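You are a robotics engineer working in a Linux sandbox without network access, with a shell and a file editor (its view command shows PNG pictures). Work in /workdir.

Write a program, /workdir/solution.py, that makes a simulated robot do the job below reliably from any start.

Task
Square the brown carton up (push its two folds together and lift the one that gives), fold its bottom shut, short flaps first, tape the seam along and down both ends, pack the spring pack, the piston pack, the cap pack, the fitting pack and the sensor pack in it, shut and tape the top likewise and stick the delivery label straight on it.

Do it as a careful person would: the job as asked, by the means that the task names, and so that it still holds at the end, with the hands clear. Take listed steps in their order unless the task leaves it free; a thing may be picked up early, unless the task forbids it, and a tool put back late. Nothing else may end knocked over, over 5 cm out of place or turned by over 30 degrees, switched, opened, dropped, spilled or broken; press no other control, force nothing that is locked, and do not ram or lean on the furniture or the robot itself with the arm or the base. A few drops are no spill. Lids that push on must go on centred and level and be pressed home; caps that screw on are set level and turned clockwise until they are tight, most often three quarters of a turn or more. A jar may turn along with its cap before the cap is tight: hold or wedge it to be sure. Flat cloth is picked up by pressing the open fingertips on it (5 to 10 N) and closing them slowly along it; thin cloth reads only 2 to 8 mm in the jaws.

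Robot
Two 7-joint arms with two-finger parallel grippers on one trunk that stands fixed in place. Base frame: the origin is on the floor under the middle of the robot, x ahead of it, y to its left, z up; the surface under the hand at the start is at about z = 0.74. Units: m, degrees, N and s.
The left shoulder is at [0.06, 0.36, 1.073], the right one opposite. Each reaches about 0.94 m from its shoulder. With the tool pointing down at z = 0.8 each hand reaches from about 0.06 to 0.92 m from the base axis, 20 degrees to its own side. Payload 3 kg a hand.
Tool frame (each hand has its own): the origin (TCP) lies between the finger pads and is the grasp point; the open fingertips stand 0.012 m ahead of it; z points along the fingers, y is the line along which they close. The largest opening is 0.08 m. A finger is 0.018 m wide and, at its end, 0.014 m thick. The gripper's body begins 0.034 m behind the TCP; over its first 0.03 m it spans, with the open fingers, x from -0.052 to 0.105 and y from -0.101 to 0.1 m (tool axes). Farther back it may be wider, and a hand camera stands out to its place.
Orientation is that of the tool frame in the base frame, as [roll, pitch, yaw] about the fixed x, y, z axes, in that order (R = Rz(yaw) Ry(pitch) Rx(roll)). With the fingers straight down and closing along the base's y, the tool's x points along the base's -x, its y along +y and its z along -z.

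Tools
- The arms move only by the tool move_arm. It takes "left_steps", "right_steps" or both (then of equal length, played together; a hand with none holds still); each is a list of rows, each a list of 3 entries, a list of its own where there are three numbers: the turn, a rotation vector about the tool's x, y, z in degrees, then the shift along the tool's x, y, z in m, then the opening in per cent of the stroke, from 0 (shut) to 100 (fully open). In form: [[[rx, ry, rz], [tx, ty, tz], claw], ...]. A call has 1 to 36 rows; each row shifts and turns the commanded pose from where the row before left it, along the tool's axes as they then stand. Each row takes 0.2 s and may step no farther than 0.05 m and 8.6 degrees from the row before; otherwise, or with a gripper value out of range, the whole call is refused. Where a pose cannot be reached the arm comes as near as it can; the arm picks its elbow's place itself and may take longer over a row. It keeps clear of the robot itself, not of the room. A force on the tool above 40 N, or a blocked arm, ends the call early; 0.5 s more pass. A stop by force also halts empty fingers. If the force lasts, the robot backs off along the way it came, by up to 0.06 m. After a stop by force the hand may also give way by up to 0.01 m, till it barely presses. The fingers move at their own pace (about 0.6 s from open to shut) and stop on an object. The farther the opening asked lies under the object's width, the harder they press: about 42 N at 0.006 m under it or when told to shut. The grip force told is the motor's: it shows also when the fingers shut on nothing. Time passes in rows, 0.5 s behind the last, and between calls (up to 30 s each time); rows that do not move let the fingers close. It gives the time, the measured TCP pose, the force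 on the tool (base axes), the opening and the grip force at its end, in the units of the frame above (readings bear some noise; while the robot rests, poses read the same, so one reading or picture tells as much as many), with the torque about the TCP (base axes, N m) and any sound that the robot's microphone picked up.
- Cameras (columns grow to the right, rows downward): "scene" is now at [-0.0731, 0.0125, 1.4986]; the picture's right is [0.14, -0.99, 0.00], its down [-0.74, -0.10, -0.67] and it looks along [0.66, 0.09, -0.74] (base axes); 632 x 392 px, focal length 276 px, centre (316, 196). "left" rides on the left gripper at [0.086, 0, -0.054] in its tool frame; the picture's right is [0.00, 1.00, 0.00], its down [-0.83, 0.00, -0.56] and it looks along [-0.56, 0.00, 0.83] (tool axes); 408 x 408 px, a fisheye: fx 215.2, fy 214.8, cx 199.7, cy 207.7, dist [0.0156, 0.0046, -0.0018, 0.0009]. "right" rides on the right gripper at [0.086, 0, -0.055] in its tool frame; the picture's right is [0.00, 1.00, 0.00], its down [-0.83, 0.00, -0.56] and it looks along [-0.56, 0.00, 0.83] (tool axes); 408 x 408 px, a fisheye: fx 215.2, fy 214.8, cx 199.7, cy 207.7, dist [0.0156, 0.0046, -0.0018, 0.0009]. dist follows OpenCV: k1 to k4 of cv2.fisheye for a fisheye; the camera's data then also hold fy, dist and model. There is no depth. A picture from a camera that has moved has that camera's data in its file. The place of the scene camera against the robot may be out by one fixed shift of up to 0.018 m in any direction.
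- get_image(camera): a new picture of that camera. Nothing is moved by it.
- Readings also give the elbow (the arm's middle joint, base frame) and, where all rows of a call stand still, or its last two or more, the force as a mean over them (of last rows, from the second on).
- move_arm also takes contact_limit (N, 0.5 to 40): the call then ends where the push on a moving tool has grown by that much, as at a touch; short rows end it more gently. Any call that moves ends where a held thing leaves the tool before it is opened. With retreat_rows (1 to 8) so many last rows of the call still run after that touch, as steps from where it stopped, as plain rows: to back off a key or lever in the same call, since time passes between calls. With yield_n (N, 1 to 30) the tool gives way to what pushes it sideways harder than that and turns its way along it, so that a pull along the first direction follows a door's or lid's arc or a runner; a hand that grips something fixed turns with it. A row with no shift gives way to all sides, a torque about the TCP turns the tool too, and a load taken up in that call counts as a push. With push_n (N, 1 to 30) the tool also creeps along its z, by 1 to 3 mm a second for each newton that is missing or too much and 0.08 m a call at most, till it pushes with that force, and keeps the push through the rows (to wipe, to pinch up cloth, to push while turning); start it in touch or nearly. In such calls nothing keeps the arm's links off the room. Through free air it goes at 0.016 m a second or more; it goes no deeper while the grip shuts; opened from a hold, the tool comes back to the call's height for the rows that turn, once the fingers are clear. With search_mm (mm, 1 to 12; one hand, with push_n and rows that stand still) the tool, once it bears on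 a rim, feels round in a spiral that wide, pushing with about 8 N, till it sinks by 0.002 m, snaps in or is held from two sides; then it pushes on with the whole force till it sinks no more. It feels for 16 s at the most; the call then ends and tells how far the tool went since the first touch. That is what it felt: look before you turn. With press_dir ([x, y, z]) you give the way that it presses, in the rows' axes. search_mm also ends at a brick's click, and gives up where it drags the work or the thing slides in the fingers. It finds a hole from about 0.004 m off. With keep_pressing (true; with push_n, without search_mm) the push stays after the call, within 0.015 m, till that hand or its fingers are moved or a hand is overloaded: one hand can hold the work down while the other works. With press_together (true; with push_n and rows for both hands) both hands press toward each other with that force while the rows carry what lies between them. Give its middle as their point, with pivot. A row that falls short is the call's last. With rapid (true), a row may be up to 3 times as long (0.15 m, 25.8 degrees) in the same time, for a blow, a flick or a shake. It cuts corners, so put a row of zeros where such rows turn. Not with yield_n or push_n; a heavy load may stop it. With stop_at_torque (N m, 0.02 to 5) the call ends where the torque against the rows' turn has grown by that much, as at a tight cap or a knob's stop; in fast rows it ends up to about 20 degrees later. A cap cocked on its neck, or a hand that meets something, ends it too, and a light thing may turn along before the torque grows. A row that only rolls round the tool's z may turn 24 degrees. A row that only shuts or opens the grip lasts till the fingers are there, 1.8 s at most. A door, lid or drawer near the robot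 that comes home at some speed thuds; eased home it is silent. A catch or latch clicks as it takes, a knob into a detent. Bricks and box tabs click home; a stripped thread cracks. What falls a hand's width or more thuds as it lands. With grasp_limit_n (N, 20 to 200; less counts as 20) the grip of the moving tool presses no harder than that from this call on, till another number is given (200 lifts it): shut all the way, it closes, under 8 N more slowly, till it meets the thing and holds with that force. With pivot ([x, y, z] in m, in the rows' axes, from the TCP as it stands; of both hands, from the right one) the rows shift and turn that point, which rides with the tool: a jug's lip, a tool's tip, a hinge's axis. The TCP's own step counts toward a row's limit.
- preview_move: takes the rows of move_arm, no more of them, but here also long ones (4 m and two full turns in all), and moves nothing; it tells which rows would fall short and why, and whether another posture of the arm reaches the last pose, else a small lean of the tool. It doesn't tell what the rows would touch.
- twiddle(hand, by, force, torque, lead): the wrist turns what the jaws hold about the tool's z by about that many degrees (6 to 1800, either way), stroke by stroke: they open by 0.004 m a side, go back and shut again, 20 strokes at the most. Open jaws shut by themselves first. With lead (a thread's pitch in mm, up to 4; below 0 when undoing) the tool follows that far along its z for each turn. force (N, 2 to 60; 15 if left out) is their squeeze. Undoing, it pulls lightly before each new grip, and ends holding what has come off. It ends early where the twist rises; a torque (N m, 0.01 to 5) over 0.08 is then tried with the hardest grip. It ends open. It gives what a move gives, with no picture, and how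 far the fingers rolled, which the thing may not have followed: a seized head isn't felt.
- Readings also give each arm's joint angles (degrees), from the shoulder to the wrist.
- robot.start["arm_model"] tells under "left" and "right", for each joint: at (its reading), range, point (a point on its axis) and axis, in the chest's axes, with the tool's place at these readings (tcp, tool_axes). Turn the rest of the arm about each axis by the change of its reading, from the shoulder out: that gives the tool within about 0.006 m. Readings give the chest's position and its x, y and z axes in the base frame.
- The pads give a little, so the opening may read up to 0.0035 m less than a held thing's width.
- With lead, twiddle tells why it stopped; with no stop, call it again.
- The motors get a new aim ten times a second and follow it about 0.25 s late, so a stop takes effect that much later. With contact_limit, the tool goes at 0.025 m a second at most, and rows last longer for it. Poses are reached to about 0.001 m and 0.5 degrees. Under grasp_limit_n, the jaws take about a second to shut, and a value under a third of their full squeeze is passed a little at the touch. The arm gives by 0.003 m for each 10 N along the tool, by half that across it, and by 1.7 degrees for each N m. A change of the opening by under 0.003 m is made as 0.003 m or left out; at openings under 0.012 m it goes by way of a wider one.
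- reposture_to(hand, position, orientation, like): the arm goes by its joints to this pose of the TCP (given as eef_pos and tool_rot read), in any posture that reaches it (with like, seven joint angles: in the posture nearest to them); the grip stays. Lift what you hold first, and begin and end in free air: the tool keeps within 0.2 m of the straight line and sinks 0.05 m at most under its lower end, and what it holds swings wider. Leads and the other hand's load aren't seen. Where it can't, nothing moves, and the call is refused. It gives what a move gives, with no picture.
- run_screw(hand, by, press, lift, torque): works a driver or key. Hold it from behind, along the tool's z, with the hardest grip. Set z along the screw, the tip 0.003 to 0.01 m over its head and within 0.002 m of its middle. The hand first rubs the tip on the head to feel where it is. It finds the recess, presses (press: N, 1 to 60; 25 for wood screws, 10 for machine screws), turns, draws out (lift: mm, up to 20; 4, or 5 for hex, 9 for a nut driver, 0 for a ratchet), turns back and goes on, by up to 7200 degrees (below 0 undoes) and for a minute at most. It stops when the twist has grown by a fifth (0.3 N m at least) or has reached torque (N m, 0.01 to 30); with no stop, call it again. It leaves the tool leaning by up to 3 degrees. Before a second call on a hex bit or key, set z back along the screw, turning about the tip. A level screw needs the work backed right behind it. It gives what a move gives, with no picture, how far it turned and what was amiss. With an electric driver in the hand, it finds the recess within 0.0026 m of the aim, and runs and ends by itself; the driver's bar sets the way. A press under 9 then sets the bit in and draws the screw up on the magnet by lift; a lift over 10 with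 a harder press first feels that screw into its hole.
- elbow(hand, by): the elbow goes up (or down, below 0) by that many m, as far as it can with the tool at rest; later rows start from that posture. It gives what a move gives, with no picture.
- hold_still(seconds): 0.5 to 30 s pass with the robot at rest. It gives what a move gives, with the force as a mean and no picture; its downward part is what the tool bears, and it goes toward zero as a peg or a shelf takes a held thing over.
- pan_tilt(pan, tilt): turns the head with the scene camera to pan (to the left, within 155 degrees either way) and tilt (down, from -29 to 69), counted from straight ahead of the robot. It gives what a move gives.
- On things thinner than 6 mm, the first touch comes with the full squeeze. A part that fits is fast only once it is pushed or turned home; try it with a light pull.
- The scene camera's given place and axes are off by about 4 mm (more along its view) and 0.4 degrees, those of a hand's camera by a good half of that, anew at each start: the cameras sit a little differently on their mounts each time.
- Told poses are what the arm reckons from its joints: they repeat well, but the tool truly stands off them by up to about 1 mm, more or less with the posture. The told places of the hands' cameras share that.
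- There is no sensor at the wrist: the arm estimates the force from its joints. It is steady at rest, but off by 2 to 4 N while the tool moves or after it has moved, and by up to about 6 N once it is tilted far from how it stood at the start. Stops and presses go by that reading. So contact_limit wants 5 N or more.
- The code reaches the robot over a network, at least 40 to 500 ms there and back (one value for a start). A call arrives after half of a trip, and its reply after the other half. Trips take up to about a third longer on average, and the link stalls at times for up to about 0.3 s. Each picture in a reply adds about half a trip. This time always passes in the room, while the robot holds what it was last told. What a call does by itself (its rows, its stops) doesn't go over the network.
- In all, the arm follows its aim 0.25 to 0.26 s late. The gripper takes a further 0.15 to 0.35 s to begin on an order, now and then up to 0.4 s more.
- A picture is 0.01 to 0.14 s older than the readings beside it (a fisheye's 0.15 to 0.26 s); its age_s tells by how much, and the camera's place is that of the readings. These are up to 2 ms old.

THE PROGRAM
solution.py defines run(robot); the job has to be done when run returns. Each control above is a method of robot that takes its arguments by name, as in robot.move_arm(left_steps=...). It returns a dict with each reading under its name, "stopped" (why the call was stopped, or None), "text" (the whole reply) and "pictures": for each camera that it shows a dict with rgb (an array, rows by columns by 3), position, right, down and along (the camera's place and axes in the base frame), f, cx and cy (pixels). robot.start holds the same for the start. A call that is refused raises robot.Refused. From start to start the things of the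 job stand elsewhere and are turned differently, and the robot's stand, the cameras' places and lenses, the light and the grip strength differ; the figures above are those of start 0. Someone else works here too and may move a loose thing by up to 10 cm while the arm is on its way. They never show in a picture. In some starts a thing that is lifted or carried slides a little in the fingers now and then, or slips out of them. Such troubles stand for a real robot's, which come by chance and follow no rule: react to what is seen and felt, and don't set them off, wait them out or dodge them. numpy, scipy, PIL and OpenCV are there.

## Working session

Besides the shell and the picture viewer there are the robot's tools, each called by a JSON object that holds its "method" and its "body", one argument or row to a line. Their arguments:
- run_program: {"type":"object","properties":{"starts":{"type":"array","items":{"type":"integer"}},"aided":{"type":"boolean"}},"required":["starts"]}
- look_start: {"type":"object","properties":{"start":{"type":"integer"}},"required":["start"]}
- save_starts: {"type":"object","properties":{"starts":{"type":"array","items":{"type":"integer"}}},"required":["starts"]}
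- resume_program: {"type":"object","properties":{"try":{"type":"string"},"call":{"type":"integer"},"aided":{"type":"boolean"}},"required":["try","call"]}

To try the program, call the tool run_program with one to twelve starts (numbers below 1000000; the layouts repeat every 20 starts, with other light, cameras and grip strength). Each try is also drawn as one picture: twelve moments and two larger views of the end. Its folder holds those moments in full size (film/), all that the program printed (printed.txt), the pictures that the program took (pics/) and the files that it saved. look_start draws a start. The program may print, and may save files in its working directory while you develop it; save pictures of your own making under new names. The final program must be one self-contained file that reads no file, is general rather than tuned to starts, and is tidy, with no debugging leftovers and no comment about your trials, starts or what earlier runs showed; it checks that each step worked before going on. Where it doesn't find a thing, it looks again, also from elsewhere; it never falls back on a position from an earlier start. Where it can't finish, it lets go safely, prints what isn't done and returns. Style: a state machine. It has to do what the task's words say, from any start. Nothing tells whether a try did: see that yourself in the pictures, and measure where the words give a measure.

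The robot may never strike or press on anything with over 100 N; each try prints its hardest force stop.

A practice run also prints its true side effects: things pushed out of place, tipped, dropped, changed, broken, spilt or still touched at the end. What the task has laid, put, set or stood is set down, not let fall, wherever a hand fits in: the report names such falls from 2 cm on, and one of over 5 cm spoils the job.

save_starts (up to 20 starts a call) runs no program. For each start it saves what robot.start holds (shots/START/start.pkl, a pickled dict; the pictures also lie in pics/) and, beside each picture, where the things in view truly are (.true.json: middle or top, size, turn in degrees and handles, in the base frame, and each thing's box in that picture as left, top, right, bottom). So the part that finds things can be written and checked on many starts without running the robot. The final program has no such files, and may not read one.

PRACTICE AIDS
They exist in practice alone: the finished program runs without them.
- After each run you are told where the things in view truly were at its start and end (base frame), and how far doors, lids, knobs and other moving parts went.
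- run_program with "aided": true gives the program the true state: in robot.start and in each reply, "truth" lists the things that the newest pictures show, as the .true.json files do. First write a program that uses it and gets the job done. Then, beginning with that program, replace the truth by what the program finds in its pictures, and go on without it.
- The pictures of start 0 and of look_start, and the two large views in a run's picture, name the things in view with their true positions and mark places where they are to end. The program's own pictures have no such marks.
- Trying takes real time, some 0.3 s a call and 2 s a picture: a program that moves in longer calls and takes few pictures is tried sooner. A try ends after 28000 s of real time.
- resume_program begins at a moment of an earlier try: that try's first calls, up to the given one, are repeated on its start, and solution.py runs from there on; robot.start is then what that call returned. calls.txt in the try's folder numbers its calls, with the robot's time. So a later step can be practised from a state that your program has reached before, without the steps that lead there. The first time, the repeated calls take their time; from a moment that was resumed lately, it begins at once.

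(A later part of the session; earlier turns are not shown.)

```bash
cd /workdir && wc -l src/* && ls
```

```text
   306 src/00_base.py
   391 src/10_vision.py
   236 src/20_poses.py
   171 src/30_arms.py
   326 src/40_scene.py
   717 src/50_job.py
  2147 total
build
dev
last
lg
pics
runs
shots
solution.py
src
start0
v
```

```bash
cd /workdir && cat src/50_job*
```

```text
# ----------------------------------------------------------------- the job

STEPS = ("squaring the carton up", "folding its bottom shut", "taping its bottom", "packing",
         "folding its top shut", "taping its top", "sticking the label on")
SURVEY = (((0.57, 0.12, 1.1), (0.57, -0.28, 1.1)), ((0.72, 0.2, 1.05), (0.72, -0.45, 1.05)),
          ((0.7, -0.05, 1.07), (0.5, -0.5, 1.05)), ((0.5, 0.28, 1.05), (0.62, -0.2, 1.1)))
HOVER = 0.13                            # from this high a hand takes a last look at its target
TRIES = {"clear": 20, "align": 14, "inspect": 14, "crease": 6, "pack": 20,      # entries allowed; others have four
         "tape": 6, "restore_gun": 16, "check_seam": 10}
FALLBACK = {"crack": "align", "square": "align", "stand": "align",              # where to go on after trouble
            "crease": "inspect", "shut": "inspect", "tape": "restore_gun", "label": "check_label"}


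class Job:
    """The state machine: each state does one step and returns the state to follow."""

    def __init__(self, robot):
        self.arms, self.scene = Arms(robot), Scene()
        self.wall, self.skew = None, FLAT_SKEW  # the carton while it lies
        self.box = None                     # and once it stands
        self.packed = []                    # the packs as they lie in it
        self.carrying = ()                  # the hands that bear a load
        self.has_gun = self.rubbed = False
        self.done = 0                       # how many of the STEPS are done
        self.entries = collections.Counter()

    def run(self, state):
        """Goes through the states; one that meets trouble lets go and begins anew."""
        while state:
            self.entries[state.__name__] += 1
            if self.entries[state.__name__] > TRIES.get(state.__name__, 4):
                break
            try:
                state = state()
            except (Trouble, self.arms.robot.Refused) as trouble:
                print(f"Trouble in state {state.__name__}: {trouble}")
                self.let_go()
                state = getattr(self, FALLBACK.get(state.__name__, state.__name__))
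        self.let_go()
        print("Not done: " + ", ".join(STEPS[self.done:]) if STEPS[self.done:] else "The job is done.")

    def finished(self, steps):
        if steps > self.done:
            self.done = steps
            self.entries.clear()

    # -- getting about

    def travel(self, goals, load=0.0):
        """Takes hands to their goals; an arm whose joints wind up on the way is unwound and goes on."""
        arms = self.arms
        for tries_left in (2, 1, 0):
            try:
                return arms.move({hand: self.scene.route(hand, arms.aims[hand], goal, load) for hand, goal in goals.items()})
            except Trouble:
                if not tries_left or not arms.short or arms.lost_hold:
                    raise
                for hand in arms.short:
                    arms.reposture(hand, arms.easy_posture[hand], 1.08)

    def go(self, hand, goal, load=0.0):
        self.travel({hand: goal}, load)

    def go_both(self, goal):
        """Takes both hands to the poses that a function gives for each side."""
        self.travel({hand: goal(SIDE[hand]) for hand in HANDS})

    def go_alone(self, hand, goal):
        """Takes one hand to a pose and the other one out of its way."""
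        self.go_both(lambda side: goal if side == SIDE[hand] else aside_pose(side))

    def let_go(self):
        """Sets down whatever the hands bear, opens them and lifts them clear."""
        arms = self.arms
        for step in (self.return_gun, self.lower_load, self.release,
                     *(functools.partial(self.go, hand, aside_pose(SIDE[hand])) for hand in ("left", "right", "left"))):
            try:
                step()
            except (Trouble, arms.robot.Refused) as trouble:
                print(f"Trouble in letting go: {trouble}")

    def lower_load(self):
        hands, self.carrying = self.carrying, ()
        if hands and not self.arms.lost_hold and all(self.arms.opening(hand) > 0.0015 for hand in hands):
            drop = min(self.arms.aims[hand].at[2] for hand in hands) - TABLE - 0.02
            self.arms.move({hand: [self.arms.aims[hand].shifted(-drop * Z)] for hand in hands}, contact_limit=7)

    def release(self):
        arms = self.arms
        for hand in HANDS:
            if arms.aims[hand].opening < arms.opening(hand) - 0.002:
                arms.jaws([hand], min(OPEN, arms.opening(hand) + 0.012))
        arms.move({hand: [arms.aims[hand].backed(0.03 * (arms.aims[hand].at[2] < 1.03))] for hand in HANDS}, step=0.015)

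    # -- looking

    def look_round(self, places):
        self.arms.move({hand: [Pose(vec(*at), DOWN, OPEN)] for hand, at in zip(HANDS, places)})
        return self.arms.look(*HANDS)

    def see_carton(self, faces, guess, shapes, spread):
        """Looks at the carton from both sides and fits a model to it; if need be, from elsewhere too."""
        views = []
        for viewpoint in (guess, guess._replace(yaw=guess.yaw - 25), guess._replace(yaw=guess.yaw + 25)):
            self.go_both(lambda side: park_pose(viewpoint, side))
            for hand in HANDS:
                self.arms.ease(hand)
            views += self.arms.look(*HANDS)
            for view, block in itertools.product(views[-2:], self.scene.clutter()):
                view.hide(block.faces(), 0)
            spot, values, quality = find_carton(views, faces, guess, shapes, spread)
            if quality > 0.65:
                self.scene.carton = spot, faces(spot, *values)
                return spot, values
        raise Trouble("the carton was not found")

    def expect_lying(self, wall, skew):
        self.wall, self.skew = wall, skew
        self.scene.carton = wall, lying_faces(wall, skew)

    def see_lying(self):
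        shapes = [[skew] for skew in (self.skew, 6, 30, 52, 75)]
        self.wall, (skew,) = self.see_carton(lying_faces, self.wall, shapes, [15])
        self.skew = max(skew, FLAT_SKEW)

    def expect_box(self, **changes):
        self.box = self.box._replace(**changes)
        self.scene.carton = self.box.spot, self.box.faces()

    def see_box(self, **changes):
        self.expect_box(**changes)
        upright = self.box.upright
        shapes = [self.box[2:], (80, 0, 0, 0, 0), (90, -45, -45, 20, 20), (90, 40, 40, 86, 86), (90, 90, 90, 90, 90)]
        spot, angles = self.see_carton(lambda s, *a: Standing(s, upright, *a).faces(), self.box.spot, shapes,
                                       (8, 14, 14, 14, 14))
        self.box = Standing(spot, upright, angles[0], *np.clip(angles[1:], -90, 90))

    def see_pack(self, hand, pack):
        """Looks at a pack from where the hand is; it has to be about where it was thought to be."""
        if not self.scene.find_packs(self.arms.look(hand), [pack.name]):
            self.scene.packs[pack.name] = pack.at(None)
            raise Trouble(f"the {pack.name} is not where it was")
        return self.scene.packs[pack.name]

    def find_lost_packs(self):
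        scene, views = self.scene, []
        for places in SURVEY + (None,):
            lost = [name for name, pack in scene.packs.items() if not pack.spot]
            if not lost:
                return
            if not places:
                raise Trouble(f"the {lost[0]} was not found")
            views += self.look_round(places)
            scene.find_packs(views, lost)

    # -- handling packs

    def pick(self, pack, grasp):
        """Takes a pack with the left hand; None if it turns out to lie elsewhere."""
        self.go_alone("left", pack_grasp(pack, *grasp).shifted(HOVER * Z))
        seen = self.see_pack("left", pack)
        if seen.spot.distance(pack.spot) > 0.008 or abs(seen.spot.yaw - pack.spot.yaw) > 8 or seen.height != pack.height:
            return None
        pose = pack_grasp(seen, *grasp)
        self.scene.upset.add(pack.name)
        self.arms.lead("left", pose.shifted(0.03 * Z))
        if self.arms.lead("left", pose, contact_limit=10):
            raise Trouble(f"the fingers met something on their way to the {pack.name}")
        self.arms.grip(["left"], gripped_size(pack, grasp[0]) - 0.001, 0.005, 30)
        self.scene.packs[pack.name] = pack.at(None)
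        self.carrying = ("left",)
        self.arms.lead("left", self.arms.aims["left"].shifted(0.02 * Z), step=0.01)
        return seen

    def restage(self, pack, grasp, moved):
        if not self.pick(pack, grasp):
            return
        pose = pack_grasp(moved, *grasp)
        self.go("left", pose.opened(None).shifted(0.025 * Z), pack.height)
        self.arms.lead("left", pose.opened(None).shifted(-0.001 * Z), contact_limit=7)
        self.arms.jaws(["left"], pose.opening)
        self.carrying = ()
        self.scene.packs[pack.name] = moved
        self.scene.upset.discard(pack.name)
        self.arms.lead("left", pose.shifted(HOVER * Z))
        self.see_pack("left", moved)

    def drag(self, pack, hand, pose, shift):
        self.go_alone(hand, pose.shifted(HOVER * Z))
        error = self.see_pack(hand, pack).spot.point() - pack.spot.point()
        if np.linalg.norm(error) > 0.008:
            return
        pose = self.press(hand, pose.shifted(error))
        self.arms.lead(hand, pose.shifted(shift), step=0.01)
        self.scene.packs[pack.name] = pack.shifted(error + shift)
        self.arms.lead(hand, pose.shifted(shift + HOVER * Z))
        self.see_pack(hand, self.scene.packs[pack.name])

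    def press(self, hand, pose):
        """Lowers the hand on what it should touch at the pose and presses on it lightly."""
        self.arms.lead(hand, pose.shifted(0.015 * Z))
        if not self.arms.lead(hand, pose.shifted(-0.007 * Z), contact_limit=6):
            raise Trouble("the fingers found nothing to press on")
        pose = pose.at_height(self.arms.aims[hand].at[2] - 0.003)
        self.arms.lead(hand, pose)
        return pose

    def make_room(self, packs, zones):
        """Moves one of the packs out of the way; False if none can be moved."""
        scene = self.scene
        for pack in packs:
            grasp = scene.grasp(pack, scene.obstacles(pack.name), False)
            moved = grasp and scene.staged(pack, grasp, zones)
            if moved:
                self.restage(pack, grasp, moved)
                return True
        for pack in packs:
            plan = scene.drag(pack)
            if plan:
                self.drag(pack, *plan)
                return True
        return False

    # -- states: making room

    def survey(self):
        views = []
        for places in SURVEY:
            views += self.look_round(places)
            if len(views) > 2 and self.scene.survey(views):
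                self.wall = wall_spot(self.scene.carton[0])
                return self.clear
        raise Trouble("not all things were found")

    def clear(self):
        """Moves the packs that lie where the carton is to be worked on, one each time."""
        self.find_lost_packs()
        scene, zones = self.scene, self.scene.work_zones()
        if self.make_room([pack for pack in scene.packs.values() if scene.in_the_way(pack, zones)], zones):
            return self.clear
        return self.align

    def align(self):
        """Looks how far the lying carton is open; if it is flat, slides it to where it has room."""
        self.see_lying()
        if self.skew > 60:
            return self.stand
        goal, flat = self.scene.opening, flat_spot(self.wall)
        leeway = self.entries["align"]
        if self.skew > 25 or flat.distance(goal) < 0.005 * leeway and abs(flat.yaw - goal.yaw) < 1.5 * leeway:
            return self.square if self.skew > 7 else self.crack
        self.go_alone("right", flat_press(flat, 0.03))
        rise = self.press("right", flat_press(flat, 0)).at[2] - flat_press(flat, 0).at[2]
        self.arms.lead("right", *(flat_press(spot, rise) for spot in spots_between(flat, goal, 8)), step=0.01)
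        self.expect_lying(wall_spot(goal), self.skew)
        return self.align

    # -- states: erecting the carton

    def crack(self):
        """Pushes the two folds together and lifts the one that gives."""
        wall, arms = self.wall, self.arms

        def hands(skew, depth, standoff=0.0):
            return lambda side: fold_stop(wall, 2, standoff) if side > 0 else fold_push(wall, skew, depth)
        self.go_both(lambda side: hands(2, -0.007, 0.006)(side).shifted(0.025 * Z))
        arms.lead_both(lambda side: [hands(2, -0.007, 0.006)(side)], step=0.01)
        for way in (((2, 0.015), (2, 0.026)), ((2.5, 0.026), (3, 0.026), (4, 0.026), (6, 0.026)),
                    ((10, 0.022), (20, 0.014), (30, 0.008), (45, 0.005), (30, 0), (15, 0), (10, -0.01))):
            arms.lead_both(lambda side: [hands(*stage)(side) for stage in way], step=0.006)
        arms.lead("left", fold_stop(wall, 2, 0.006))
        self.expect_lying(wall, 12)
        return self.align

    def square(self):
        """Raises the fold and bends the carton over past square, so that it stays open."""
        wall, skew, arms = self.wall, self.skew, self.arms

        def hands(angle, standoff, push, gap):
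            return lambda side: fold_stop(wall, angle, standoff) if side > 0 else fold_nest(wall, angle, push, gap)
        self.go_both(lambda side: hands(skew, 0.008, -0.015, 0.006)(side).shifted(0.025 * Z))
        arms.lead_both(lambda side: [hands(skew, 0.008, -0.015, 0.006)(side), hands(skew, 0, 0, 0.006)(side)], step=0.01)
        self.expect_lying(wall, 90)
        arms.lead_both(lambda side: [hands(angle, 0, 0.003, np.interp(angle, [76, 90], [0.006, -0.008]))(side)
                                     for angle in sweep(skew, 90, 2.5)])
        away = fold_stop(wall, 90, 0.008)
        arms.lead("left", away, away.at_height(1.05), aside_pose(1))

        def bent(angle):
            slid = wall.shifted(-wall.left * np.interp(angle, [120, 133], [0, 0.025]))
            return fold_nest(slid, angle, 0.003, np.interp(angle, [95, 120], [-0.008, -0.002]), np.interp(angle, [110, 133], [15, 9]))
        arms.lead("right", *map(bent, sweep(90, 133, 3)))
        arms.lead("right", bent(133).shifted(0.1 * Z - 0.08 * wall.left), step=0.01)
        self.expect_lying(wall.shifted(-0.025 * wall.left), 73)
        return self.align

    def stand(self):
        """Lifts the open sleeve by a bottom flap and stands it up, bottom uppermost."""
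        wall, skew, arms, goal = self.wall, self.skew, self.arms, self.scene.work
        grip = hoist_pose(wall, skew)
        self.go_alone("left", grip.backed(0.05))
        arms.lead("left", grip, step=0.02)
        arms.grip(["left"], CARD, 0.002, 60)
        self.carrying = ("left",)
        standing = hanging_pose(goal, skew)
        way = [Pose(grip.at + (standing.at - grip.at) * angle / 90, turn(wall.left, angle) @ grip.axes)
               .at_height(TABLE + 0.24 * sin(angle) + 0.16 * cos(angle) + 0.045) for angle in range(0, 91, 15)]
< truncated lines 308-424 >
...and (side < 0 or gun.distance(home) > 0.04):
                above = Pose(gun.point(-0.05, 0, 0.28), DOWN)
                self.go("right", above.shifted(min(0, stretch_margin("right", above) - 0.02) * X))
                views += self.arms.look("right")
                gun, side = find_gun(views, gun)
            if gun:
                return gun, side
        raise Trouble("the tape gun was not found")

    def take_handle(self, pose, force):
        arms = self.arms
        self.go("right", pose.shifted(0.04 * Z))
        if arms.lead("right", pose, contact_limit=10):
            raise Trouble("the fingers met something on their way to the tape gun")
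        arms.grip(["right"], 0.022, 0.003, force)

    def take_gun(self, gun):
        self.take_handle(gun_grasp(gun).opened(0.05), 200)
        self.has_gun = True
        self.arms.lead("right", skimming(gun_grasp(gun)), step=0.005)

    def skim(self, goal):
        """Takes the gun to a pose, keeping it close to the table."""
        start = self.arms.aims["right"]
        way = between("right", start, goal, steps_needed("right", start, goal, 0.02))
        self.arms.lead("right", *map(skimming, way))

    def beside_box(self):
        return roller_pose(self.box.spot, self.box.upright, 0.0, 0.04, 8).shifted(-0.2 * self.box.spot.left)

    def return_gun(self):
        """Brings the gun, if the hand still holds it, back to its place."""
        arms, held, self.has_gun = self.arms, self.has_gun, False
        if held and arms.opening("right") > 0.012:
            if arms.aims["right"].at[2] > skimming(arms.aims["right"]).at[2] + 0.005:
                arms.lead("right", arms.aims["right"].at_height(self.beside_box().at[2] + 0.02), self.beside_box(),
                          skimming(self.beside_box()), step=0.03)
            pose = gun_grasp(self.scene.gun)
            self.skim(pose)
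            arms.lead("right", pose.shifted(-0.002 * Z), contact_limit=9)
            arms.jaws(["right"], 0.05)
            arms.lead("right", pose.shifted(HOVER * Z))

    def relay_gun(self, gun, side, toward):
        """Lets the gun swing down from a light grip on its end, and lays it in its place, head first."""
        arms, home = self.arms, self.scene.gun
        self.take_handle(gun_end_grasp(gun, side, toward), 20)
        self.carrying = ("right",)
        arms.lead("right", arms.aims["right"].at_height(TABLE + 0.325), step=0.012)
        goal = gun_end_grasp(home, 1, toward * side).opened(None)
        hanging = Pose(goal.at + 0.165 * home.along, turn(home.left, -35) @ goal.axes)
        self.go("right", hanging.at_height(TABLE + 0.325), 0.3)
        arms.lead("right", hanging.at_height(TABLE + 0.25), contact_limit=6)
        length = arms.aims["right"].at[2] - TABLE - 0.001
        arms.lead("right", *(hanging.shifted(-length * sin(angle) * home.along).at_height(TABLE + length * cos(angle) + 0.029 * sin(angle))
                             for angle in sweep(0, 34, 3)), goal.shifted(0.001 * Z), step=0.012)
        arms.jaws(["right"], 0.05)
        self.carrying = ()
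        arms.lead("right", goal.shifted(HOVER * Z))

    def restore_gun(self):
        """Brings a gun that has slipped from the fingers back to its place, a step each time."""
        scene, arms = self.scene, self.arms
        gun, side = self.see_gun()
        if scene.gun_in_place(gun, side):
            return self.check_seam
        toward, margin = scene.gun_end(gun, side)
        if side > 0 and min(scene.gun_margins(gun_grasp(gun).opened(0.05))) > 0.01:
            self.take_gun(gun)
            self.return_gun()
        elif margin > 0.008:
            self.relay_gun(gun, side, toward)
        else:
            pose, shift = scene.gun_drag(gun, side)
            self.go("right", pose.shifted(0.03 * Z))
            pose = self.press("right", pose)
            arms.lead("right", pose.shifted(shift), pose.shifted(shift + 0.05 * Z), step=0.01)
        return self.restore_gun

    def roll(self, step, *stations):
        """Leads the gun's roller through stations, given as (along the seam, over the flaps, lean)."""
        fine = [stations[0]] + [station for a, b in zip(stations, stations[1:])
                                for station in np.linspace(a, b, 2 + int(abs(a[2] - b[2]) / 8))[1:]]
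        self.arms.lead("right", *(roller_pose(self.box.spot, self.box.upright, *station) for station in fine), step=step)

    def tack(self):
        """Presses the tape's end on the far wall till it is heard to come off the roll."""
        for depth, lean in ((0.048, 15), (0.048, 20), (0.044, 10), (0.038, 15), (0.034, 5)):
            self.roll(0.02, (0.142, -depth, lean))
            self.roll(0.004, *[(0.123, -depth, lean)] * 3)
            if "rip" in self.arms.heard:
                return lean
        raise Trouble("the tape does not stick")

    def tape(self):
        """Runs the tape up the far end, along the seam and down the near end, and parts it there."""
        self.slide_box(self.scene.taping)
        box, upright, arms = self.box.spot, self.box.upright, self.arms
        gun, side = self.see_gun()
        if not self.scene.gun_in_place(gun, side):
            return self.restore_gun
        arms.swing_out()
        self.go("left", seam_hold(box, upright, 0.075))
        arms.lead("left", *(seam_hold(box, upright, rise) for rise in (0.055, 0.04, 0.025, 0.012, -0.008)), step=0.007)
        self.take_gun(gun)
        self.skim(self.beside_box())
        arms.lead("right", self.beside_box(), step=0.03)
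        self.roll(0.03, (0.1, 0.04, 8), (0.147, 0.03, 15), (0.145, -0.01, 15))
        lean = self.tack()
        self.roll(0.005, (0.123, -0.005, lean), (0.124, 0.014, lean), (0.117, 0.014, 8), (0.117, 0.007, 8), (0.05, 0.007, 8))
        arms.lead("left", seam_hold(box, upright, 0.012).shifted(0.02 * Z), edge_hold(box, upright, 0.03).shifted(0.04 * box.left),
                  edge_hold(box, upright, 0.01))
        arms.lead("left", edge_hold(box, upright, -0.01), step=0.005)
        self.roll(0.008, (-0.1, 0.007, 20), (-0.123, 0.007, 20), (-0.144, 0.008, 40))
        self.roll(0.016, (-0.144, 0.008, 40), (-0.142, -0.012, 82))
        self.roll(0.004, (-0.131, -0.012, 82), (-0.131, -0.012, 82), (-0.131, -0.045, 82))
        self.roll(0.016, (-0.145, -0.042, 82), (-0.155, -0.055, 40))
        arms.lead("right", arms.aims["right"].shifted(-0.14 * box.left), step=0.02)
        arms.lead("left", edge_hold(box, upright, 0.04))
        self.return_gun()
        self.expect_box(left=90, right=90, near=90, far=90)
        return self.check_seam

    def check_seam(self):
        """Looks whether the tape holds the flaps shut and runs down both ends."""
        self.see_box()
        box, upright, views = self.box.spot, self.box.upright, []
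        if min(self.box.left, self.box.right) < 70:
            return self.tape
        self.go("left", aside_pose(1))
        for pose in end_views(box, upright):
            self.go("right", pose)
            views += self.arms.look("right")
        self.go("right", park_pose(box, -1))
        if min(tape_cover(views, box, upright)) < 0.6:
            return self.tape
        self.finished(6 if upright else 3)
        return self.label if upright else self.turn_over

    def turn_over(self):
        """Tips the box onto its far end and on onto its taped bottom, held between both hands."""
        if self.entries["turn_over"] > 1:
            self.see_box()
        self.slide_box(self.scene.work)
        box, goal = self.box.spot, self.scene.work
        self.roll_box(box, goal, -180, (-0.045, 0.165), (0.05, 0.1685), 0.247)
        self.roll_box(goal, goal, -90, (-0.022, 0.1685), (0.045, 0.092), 0.205)
        self.arms.lead_both(lambda side: [squeeze_pose(goal.point(0.045, 0, 0.1), goal, side, 0, 0.03)])
        self.box = Standing(goal, True)
        return self.splay

    def roll_box(self, now, goal, roll, grip, landing, height):
        """A quarter turn; the grip and its landing are given as (along, height)."""
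        arms = self.arms

        def hold(side, spot, place, angle, gap=-0.009):
            return squeeze_pose(spot.point(place[0], 0, place[1]), spot, side, angle, gap)
        if roll == -180:
            self.go_both(lambda side: hold(side, now, grip, roll, 0.03))
        arms.lead_both(lambda side: [hold(side, now, grip, roll, 0.012)], step=0.02)
        arms.lead_both(lambda side: [hold(side, now, grip, roll)] * 3, step=0.007)
        if (arms.force("left") - arms.force("right")) @ now.left < 16:
            raise Trouble("the hands do not feel the box between them")
        self.carrying = HANDS
        angles = sweep(0, 90, 6)
        places = [(grip[0] + (landing[0] - grip[0]) * angle / 90, height) for angle in angles]
        arms.lead_both(lambda side: [hold(side, now, (grip[0], height), roll)]
                       + [hold(side, goal, place, roll + angle) for place, angle in zip(places, angles)]
                       + [hold(side, goal, (landing[0], landing[1] + 0.012), roll + 90)], step=0.02)
        arms.lead_both(lambda side: [hold(side, goal, landing, roll + 90), hold(side, goal, landing, roll + 90, 0.012)], step=0.004)
        self.carrying = ()

    # -- states: packing and labelling

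    def pack(self):
        """Puts the next pack in the box."""
        scene, arms, box = self.scene, self.arms, self.box.spot
        if not scene.packs:
            self.finished(4)
            return self.inspect
        pack = next(iter(scene.packs.values()))
        if not pack.spot and self.see_packed(pack._replace(floor=2 * CARD).ways_to_lie()):
            return self.pack
        self.find_lost_packs()
        pack = scene.packs[pack.name]
        grasp = scene.grasp(pack, scene.obstacles(pack.name), True)
        if not grasp:
            zones = scene.work_zones()[-1:]
            if not self.make_room([pack], zones) and not self.make_room(list(scene.packs.values())[1:], zones):
                raise Trouble(f"the hand cannot get at the {pack.name}")
            return self.pack
        stations = packing_way(box, pack, self.packed)
        if not stations:
            raise Trouble(f"there is no room in the box for the {pack.name}")
        if not self.pick(pack, grasp):
            return self.pack
        way = [packing_pose(box, pack, *station) for station in stations]
        self.go("left", way[0].at_height(TABLE + HINGE[True] + pack.height), pack.height)
        arms.lead("left", way[0].shifted(0.045 * Z), step=0.015)
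        if arms.lead("left", *way, contact_limit=12) and arms.aims["left"].at[2] > TABLE + HINGE[True] - 0.012:
            raise Trouble(f"the {pack.name} does not go into the box")
        arms.jaws(["left"], pack.width + 0.009)
        self.carrying = ()
        arms.lead("left", arms.aims["left"].shifted(0.025 * Z), way[0].at_height(TABLE + 0.2), step=0.02)
        lying = landed(box, pack, *stations[-1])
        if not self.see_packed([lying]):
            self.note_packed(lying)
        return self.pack

    def see_packed(self, ways):
        """Looks into the box for a pack that lies in one of these ways, and for where the others are now."""
        box = self.box.spot
        self.go_alone("left", inspecting_pose(box))
        view = self.arms.look("left")[0]
        if len(self.packed) < len(PUSHES):
            self.packed = [find_packed(view, [other], box, []) or other for other in self.packed]
        pack = find_packed(view, ways, box, self.packed)
        if pack:
            under = [other.top for other in self.packed if other.block().clearance(pack.spot.point()[None]) < 0]
            self.note_packed(pack._replace(floor=max([pack.floor] + under)))
        return bool(pack)

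    def note_packed(self, pack):
        self.packed.append(pack)
        del self.scene.packs[pack.name]

    def take_label(self):
        """Slips a finger under the label's free end, shuts the jaws on it and peels it off."""
        scene, arms = self.scene, self.arms
        views = []
        for azimuth in (180, 140, 220):
            self.go_alone("left", watching(scene.label.point(0, 0, FEEDER[2]), scene.label.yaw + azimuth, 10, 0.15))
            views += arms.look("left")
            label = find_label(views, scene.area, scene.label)
            if label:
                break
        else:
            raise Trouble("the label was not found")
        scene.label = label

        def jaw(forward, up, opening):
            return label_jaw(label, FEEDER[2], forward, up, 50, opening)
        self.go("left", jaw(-0.06, -0.01, 0.04))
        arms.lead("left", jaw(-0.0265, -0.012, 0.04), jaw(-0.0265, 0.003, 0.04), jaw(-0.01, 0.012, 0.04), step=0.005)
        arms.lead("left", *(jaw(-0.01, 0.012, opening) for opening in (0.032, 0.024, 0.016, 0.008, 0, 0, 0, 0)), grasp_limit_n=20)
        arms.lead("left", jaw(-0.02, 0.025, 0), jaw(-0.045, 0.05, 0), jaw(-0.075, 0.08, 0), jaw(-0.115, 0.12, 0), step=0.008)

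    def label(self):
        """Lays the label on one half of the top and rubs it down."""
        self.slide_box(self.scene.work)
        arms, height = self.arms, HINGE[True] + CARD
        goal = label_spot(self.box.spot)
        self.take_label()
        arms.ease("left")

        def jaw(forward, up, opening=0.0):
            return label_jaw(goal, height, forward, up, 55, opening)
        self.go("left", jaw(0.024, 0.095), 0.09)
        arms.lead("left", jaw(0.024, 0.076), jaw(-0.003, 0.033), jaw(-0.009, 0.0127), step=0.006)
        arms.swing_out()
        self.go("right", label_press(goal, height + 0.012, 0.043).backed(0.04))
        arms.lead("right", *(label_press(goal, height + rise, 0.043) for rise in (0.012, -0.003)), step=0.008)
        arms.lead("left", *(jaw(-0.009, 0.0127, opening) for opening in (0.01, 0.02, 0.03, 0.03, 0.03)))
        arms.lead("left", jaw(-0.03, 0.0127, 0.03), jaw(-0.06, 0.03, 0.03), step=0.006)
        arms.lead("left", jaw(-0.06, 0.04, 0.03).shifted(0.16 * goal.left))
        self.go("left", aside_pose(1))
        self.rub(goal, (0.035, 0.0, -0.035))
        return self.check_label

    def rub(self, label, places):
        height = HINGE[True] + CARD
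        for along in places:
            self.arms.lead("right", *(label_press(label, height + rise, along) for rise in (0.012, -0.004, -0.004, 0.012)), step=0.008)
        self.rubbed = True

    def check_label(self):
        """Looks whether the label lies on the box, and straight."""
        self.see_box()
        goal = label_spot(self.box.spot)
        stuck = find_label_on(self.arms.look("right"), goal, HINGE[True] + CARD)
        if not stuck:
            return self.label
        if not self.rubbed:
            self.go_alone("right", label_press(stuck, HINGE[True] + 0.04, 0.035))
            self.rub(stuck, (0.035, 0.0, -0.035))
            return self.check_label
        if abs(stuck.yaw - goal.yaw) < 8:
            self.finished(7)
        return None


def run(robot):
    job = Job(robot)
    job.run(job.survey)
```

```bash
cd /workdir && sed -n 305,428p src/50_job.py
```

```text
        standing = hanging_pose(goal, skew)
        way = [Pose(grip.at + (standing.at - grip.at) * angle / 90, turn(wall.left, angle) @ grip.axes)
               .at_height(TABLE + 0.24 * sin(angle) + 0.16 * cos(angle) + 0.045) for angle in range(0, 91, 15)]
        arms.lead("left", *way, standing.shifted(0.045 * Z), standing.shifted(0.02 * Z), step=0.025)
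        arms.lead("left", standing, step=0.005)
        arms.jaws(["left"], 0.04)
        self.carrying = ()
        self.box = Standing(goal, False, skew)
        return self.splay

    def splay(self):
        """Holds the carton square by its long flaps and bends these out of the short ones' way."""
        self.see_box()
        box, arms, goal = self.box, self.arms, self.scene.work

        def pinch(side, angle, spot=goal, skew=90.0, lift=0.0):
            return pinch_pose(spot, box.upright, side, angle, skew, lift)

        def bend(first, last):
            arms.lead_both(lambda side: [pinch(side, angle, lift=np.interp(-angle, [42, 80], [0, 0.08]) * box.upright)
                                         for angle in sweep(first, last, 5)])
        first = {1: min(box.left, 0), -1: min(box.right, 0)}
        self.go_both(lambda side: pinch(side, first[side], box.spot, box.skew).opened(0.05).backed(0.045))
        if arms.lead_both(lambda side: [pinch(side, first[side], box.spot, box.skew)], contact_limit=12):
            raise Trouble("the fingers met the edge of a long flap")
        arms.grip(HANDS, CARD, 0.002, 60)
        self.carrying = HANDS
        arms.lead_both(lambda side: [pinch(side, first[side], spot, box.skew + (90 - box.skew) * k / 4)
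                                     for k, spot in enumerate(spots_between(box.spot, goal, 4), 1)], step=0.01)
        if not box.upright or not box.is_splayed():
            bend(max(first.values()), -90)
            if not box.upright:
                arms.wait(8)
            bend(-90, -42)
            first = {1: -42, -1: -42}
        arms.jaws(HANDS, 0.03)
        self.carrying = ()
        arms.lead_both(lambda side: [pinch(side, first[side]).backed(0.06)])
        self.expect_box(spot=goal, skew=90, left=first[1], right=first[-1])
        return self.inspect

    def inspect(self):
        """Looks at the open carton and names what it needs next."""
        self.see_box()
        box, goal = self.box, self.scene.work
        if abs(box.skew - 90) > 6 or not box.is_splayed() or box.spot.distance(goal) > 0.025 or abs(box.spot.yaw - goal.yaw) > 6:
            return self.splay
        self.finished(1)
        if box.upright and self.scene.packs:
            return self.pack
        return self.crease if min(box.near, box.far) < 30 else self.shut

    # -- states: shutting and taping

    def crease(self):
        """Presses on a short flap's edge, which keeps the carton from sliding, and draws it inward."""
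        box, upright = self.box.spot, self.box.upright
        end, first = (1, self.box.far) if self.box.far < 30 else (-1, self.box.near)
        first *= first > 10
        edge = short_flap_pose(box, upright, end, first)
        self.go_alone("right", edge.shifted(0.02 * Z))
        depth = self.press("right", edge).at[2] - edge.at[2] - 0.001
        way = [short_flap_pose(box, upright, end, angle, depth + np.interp(angle, [10, 40], [0, 0.003]))
               for angle in (first, *sweep(first, 92, 5))]
        if self.arms.lead("right", *way, contact_limit=25):
            raise Trouble("the fingers slipped off the short flap")
        way = [short_flap_pose(box, upright, end, angle, 0.002) for angle in sweep(92, 44, 8)]
        self.arms.lead("right", *way, way[-1].shifted(0.03 * Z), step=0.02)
        self.expect_box(**{"far" if end > 0 else "near": 44})
        return self.inspect

    def shut(self):
        """Holds the short flaps down and folds the long ones over them."""
        box, upright, arms = self.box.spot, self.box.upright, self.arms

        def long_flap(side, angles, standoff=0.0):
            return [long_flap_pose(box, upright, side, angle, standoff) for angle in angles]
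        under = {side: long_flap(side, [angle], 0.018)[0] for side, angle in ((1, self.box.left), (-1, self.box.right))}
        self.go_both(lambda side: under[1].shifted(0.05 * box.left) if side > 0 else short_flaps_hold(box, upright, 0.11))
        arms.move({"left": [under[1]], "right": [short_flaps_hold(box, upright, 0.06)]})
        arms.lead("right", short_flaps_hold(box, upright, 0.001), step=0.006)
        arms.bear_down("right", 0.011)
        arms.lead("left", *long_flap(1, sweep(self.box.left, 69, 6)), step=0.012)
        arms.lead("right", short_flaps_hold(box, upright, 0.006).backed(0.01), short_flaps_hold(box, upright, 0.002).backed(0.09),
                  step=0.02)
        arms.lead("left", *long_flap(1, sweep(69, 90, 7)), step=0.012)
        if arms.force("left")[2] < 4:
            raise Trouble("the left flap got away")
        outside = under[-1].shifted(-0.05 * box.left)
        arms.lead("right", outside.at_height(arms.aims["right"].at[2] + 0.03), outside, under[-1])
        arms.lead("right", *long_flap(-1, sweep(self.box.right, 90, 7)), step=0.012)
        arms.wait(2)
        arms.lead_both(lambda side: long_flap(side, sweep(90, 35, 10)) + long_flap(side, [30], 0.02), step=0.02)
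        self.see_box(left=40, right=40, near=86, far=86)
        if min(self.box.left, self.box.right) < 20:
            raise Trouble("a long flap did not stay folded")
        self.finished(5 if upright else 2)
        return self.tape

    def slide_box(self, goal):
        """Slides and turns the box between both hands."""
        for _ in range(3):
            now, upright = self.box.spot, self.box.upright
            if now.distance(goal) < 0.012 and abs(now.yaw - goal.yaw) < 4:
                return
            self.arms.swing_out()
            self.go_both(lambda side: hug_pose(now, upright, side, 0.012))
            self.arms.lead_both(lambda side: [hug_pose(spot, upright, side, -0.003) for spot in [now, *spots_between(now, goal, 8)]]
                                + [hug_pose(goal, upright, side, 0.012)], step=0.01)
            self.see_box(spot=goal)
        raise Trouble("the box did not slide to its place")

    def see_gun(self):
        """Looks for the gun at its place and all round; returns its spot and which side is up."""
        home, views = self.scene.gun, []
        for offset in ((0, 0, 0.17), (-0.03, -0.03, 0.33), (0.12, 0.03, 0.3), (0.03, 0.25, 0.34)):
            self.go("right", gun_grasp(home).opened(0.05).shifted(vec(*offset)))
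            views += self.arms.look("right")
            gun, side = find_gun(views, home)
            if gun and (side < 0 or gun.distance(home) > 0.04):
                above = Pose(gun.point(-0.05, 0, 0.28), DOWN)
                self.go("right", above.shifted(min(0, stretch_margin("right", above) - 0.02) * X))
                views += self.arms.look("right")
                gun, side = find_gun(views, gun)
```

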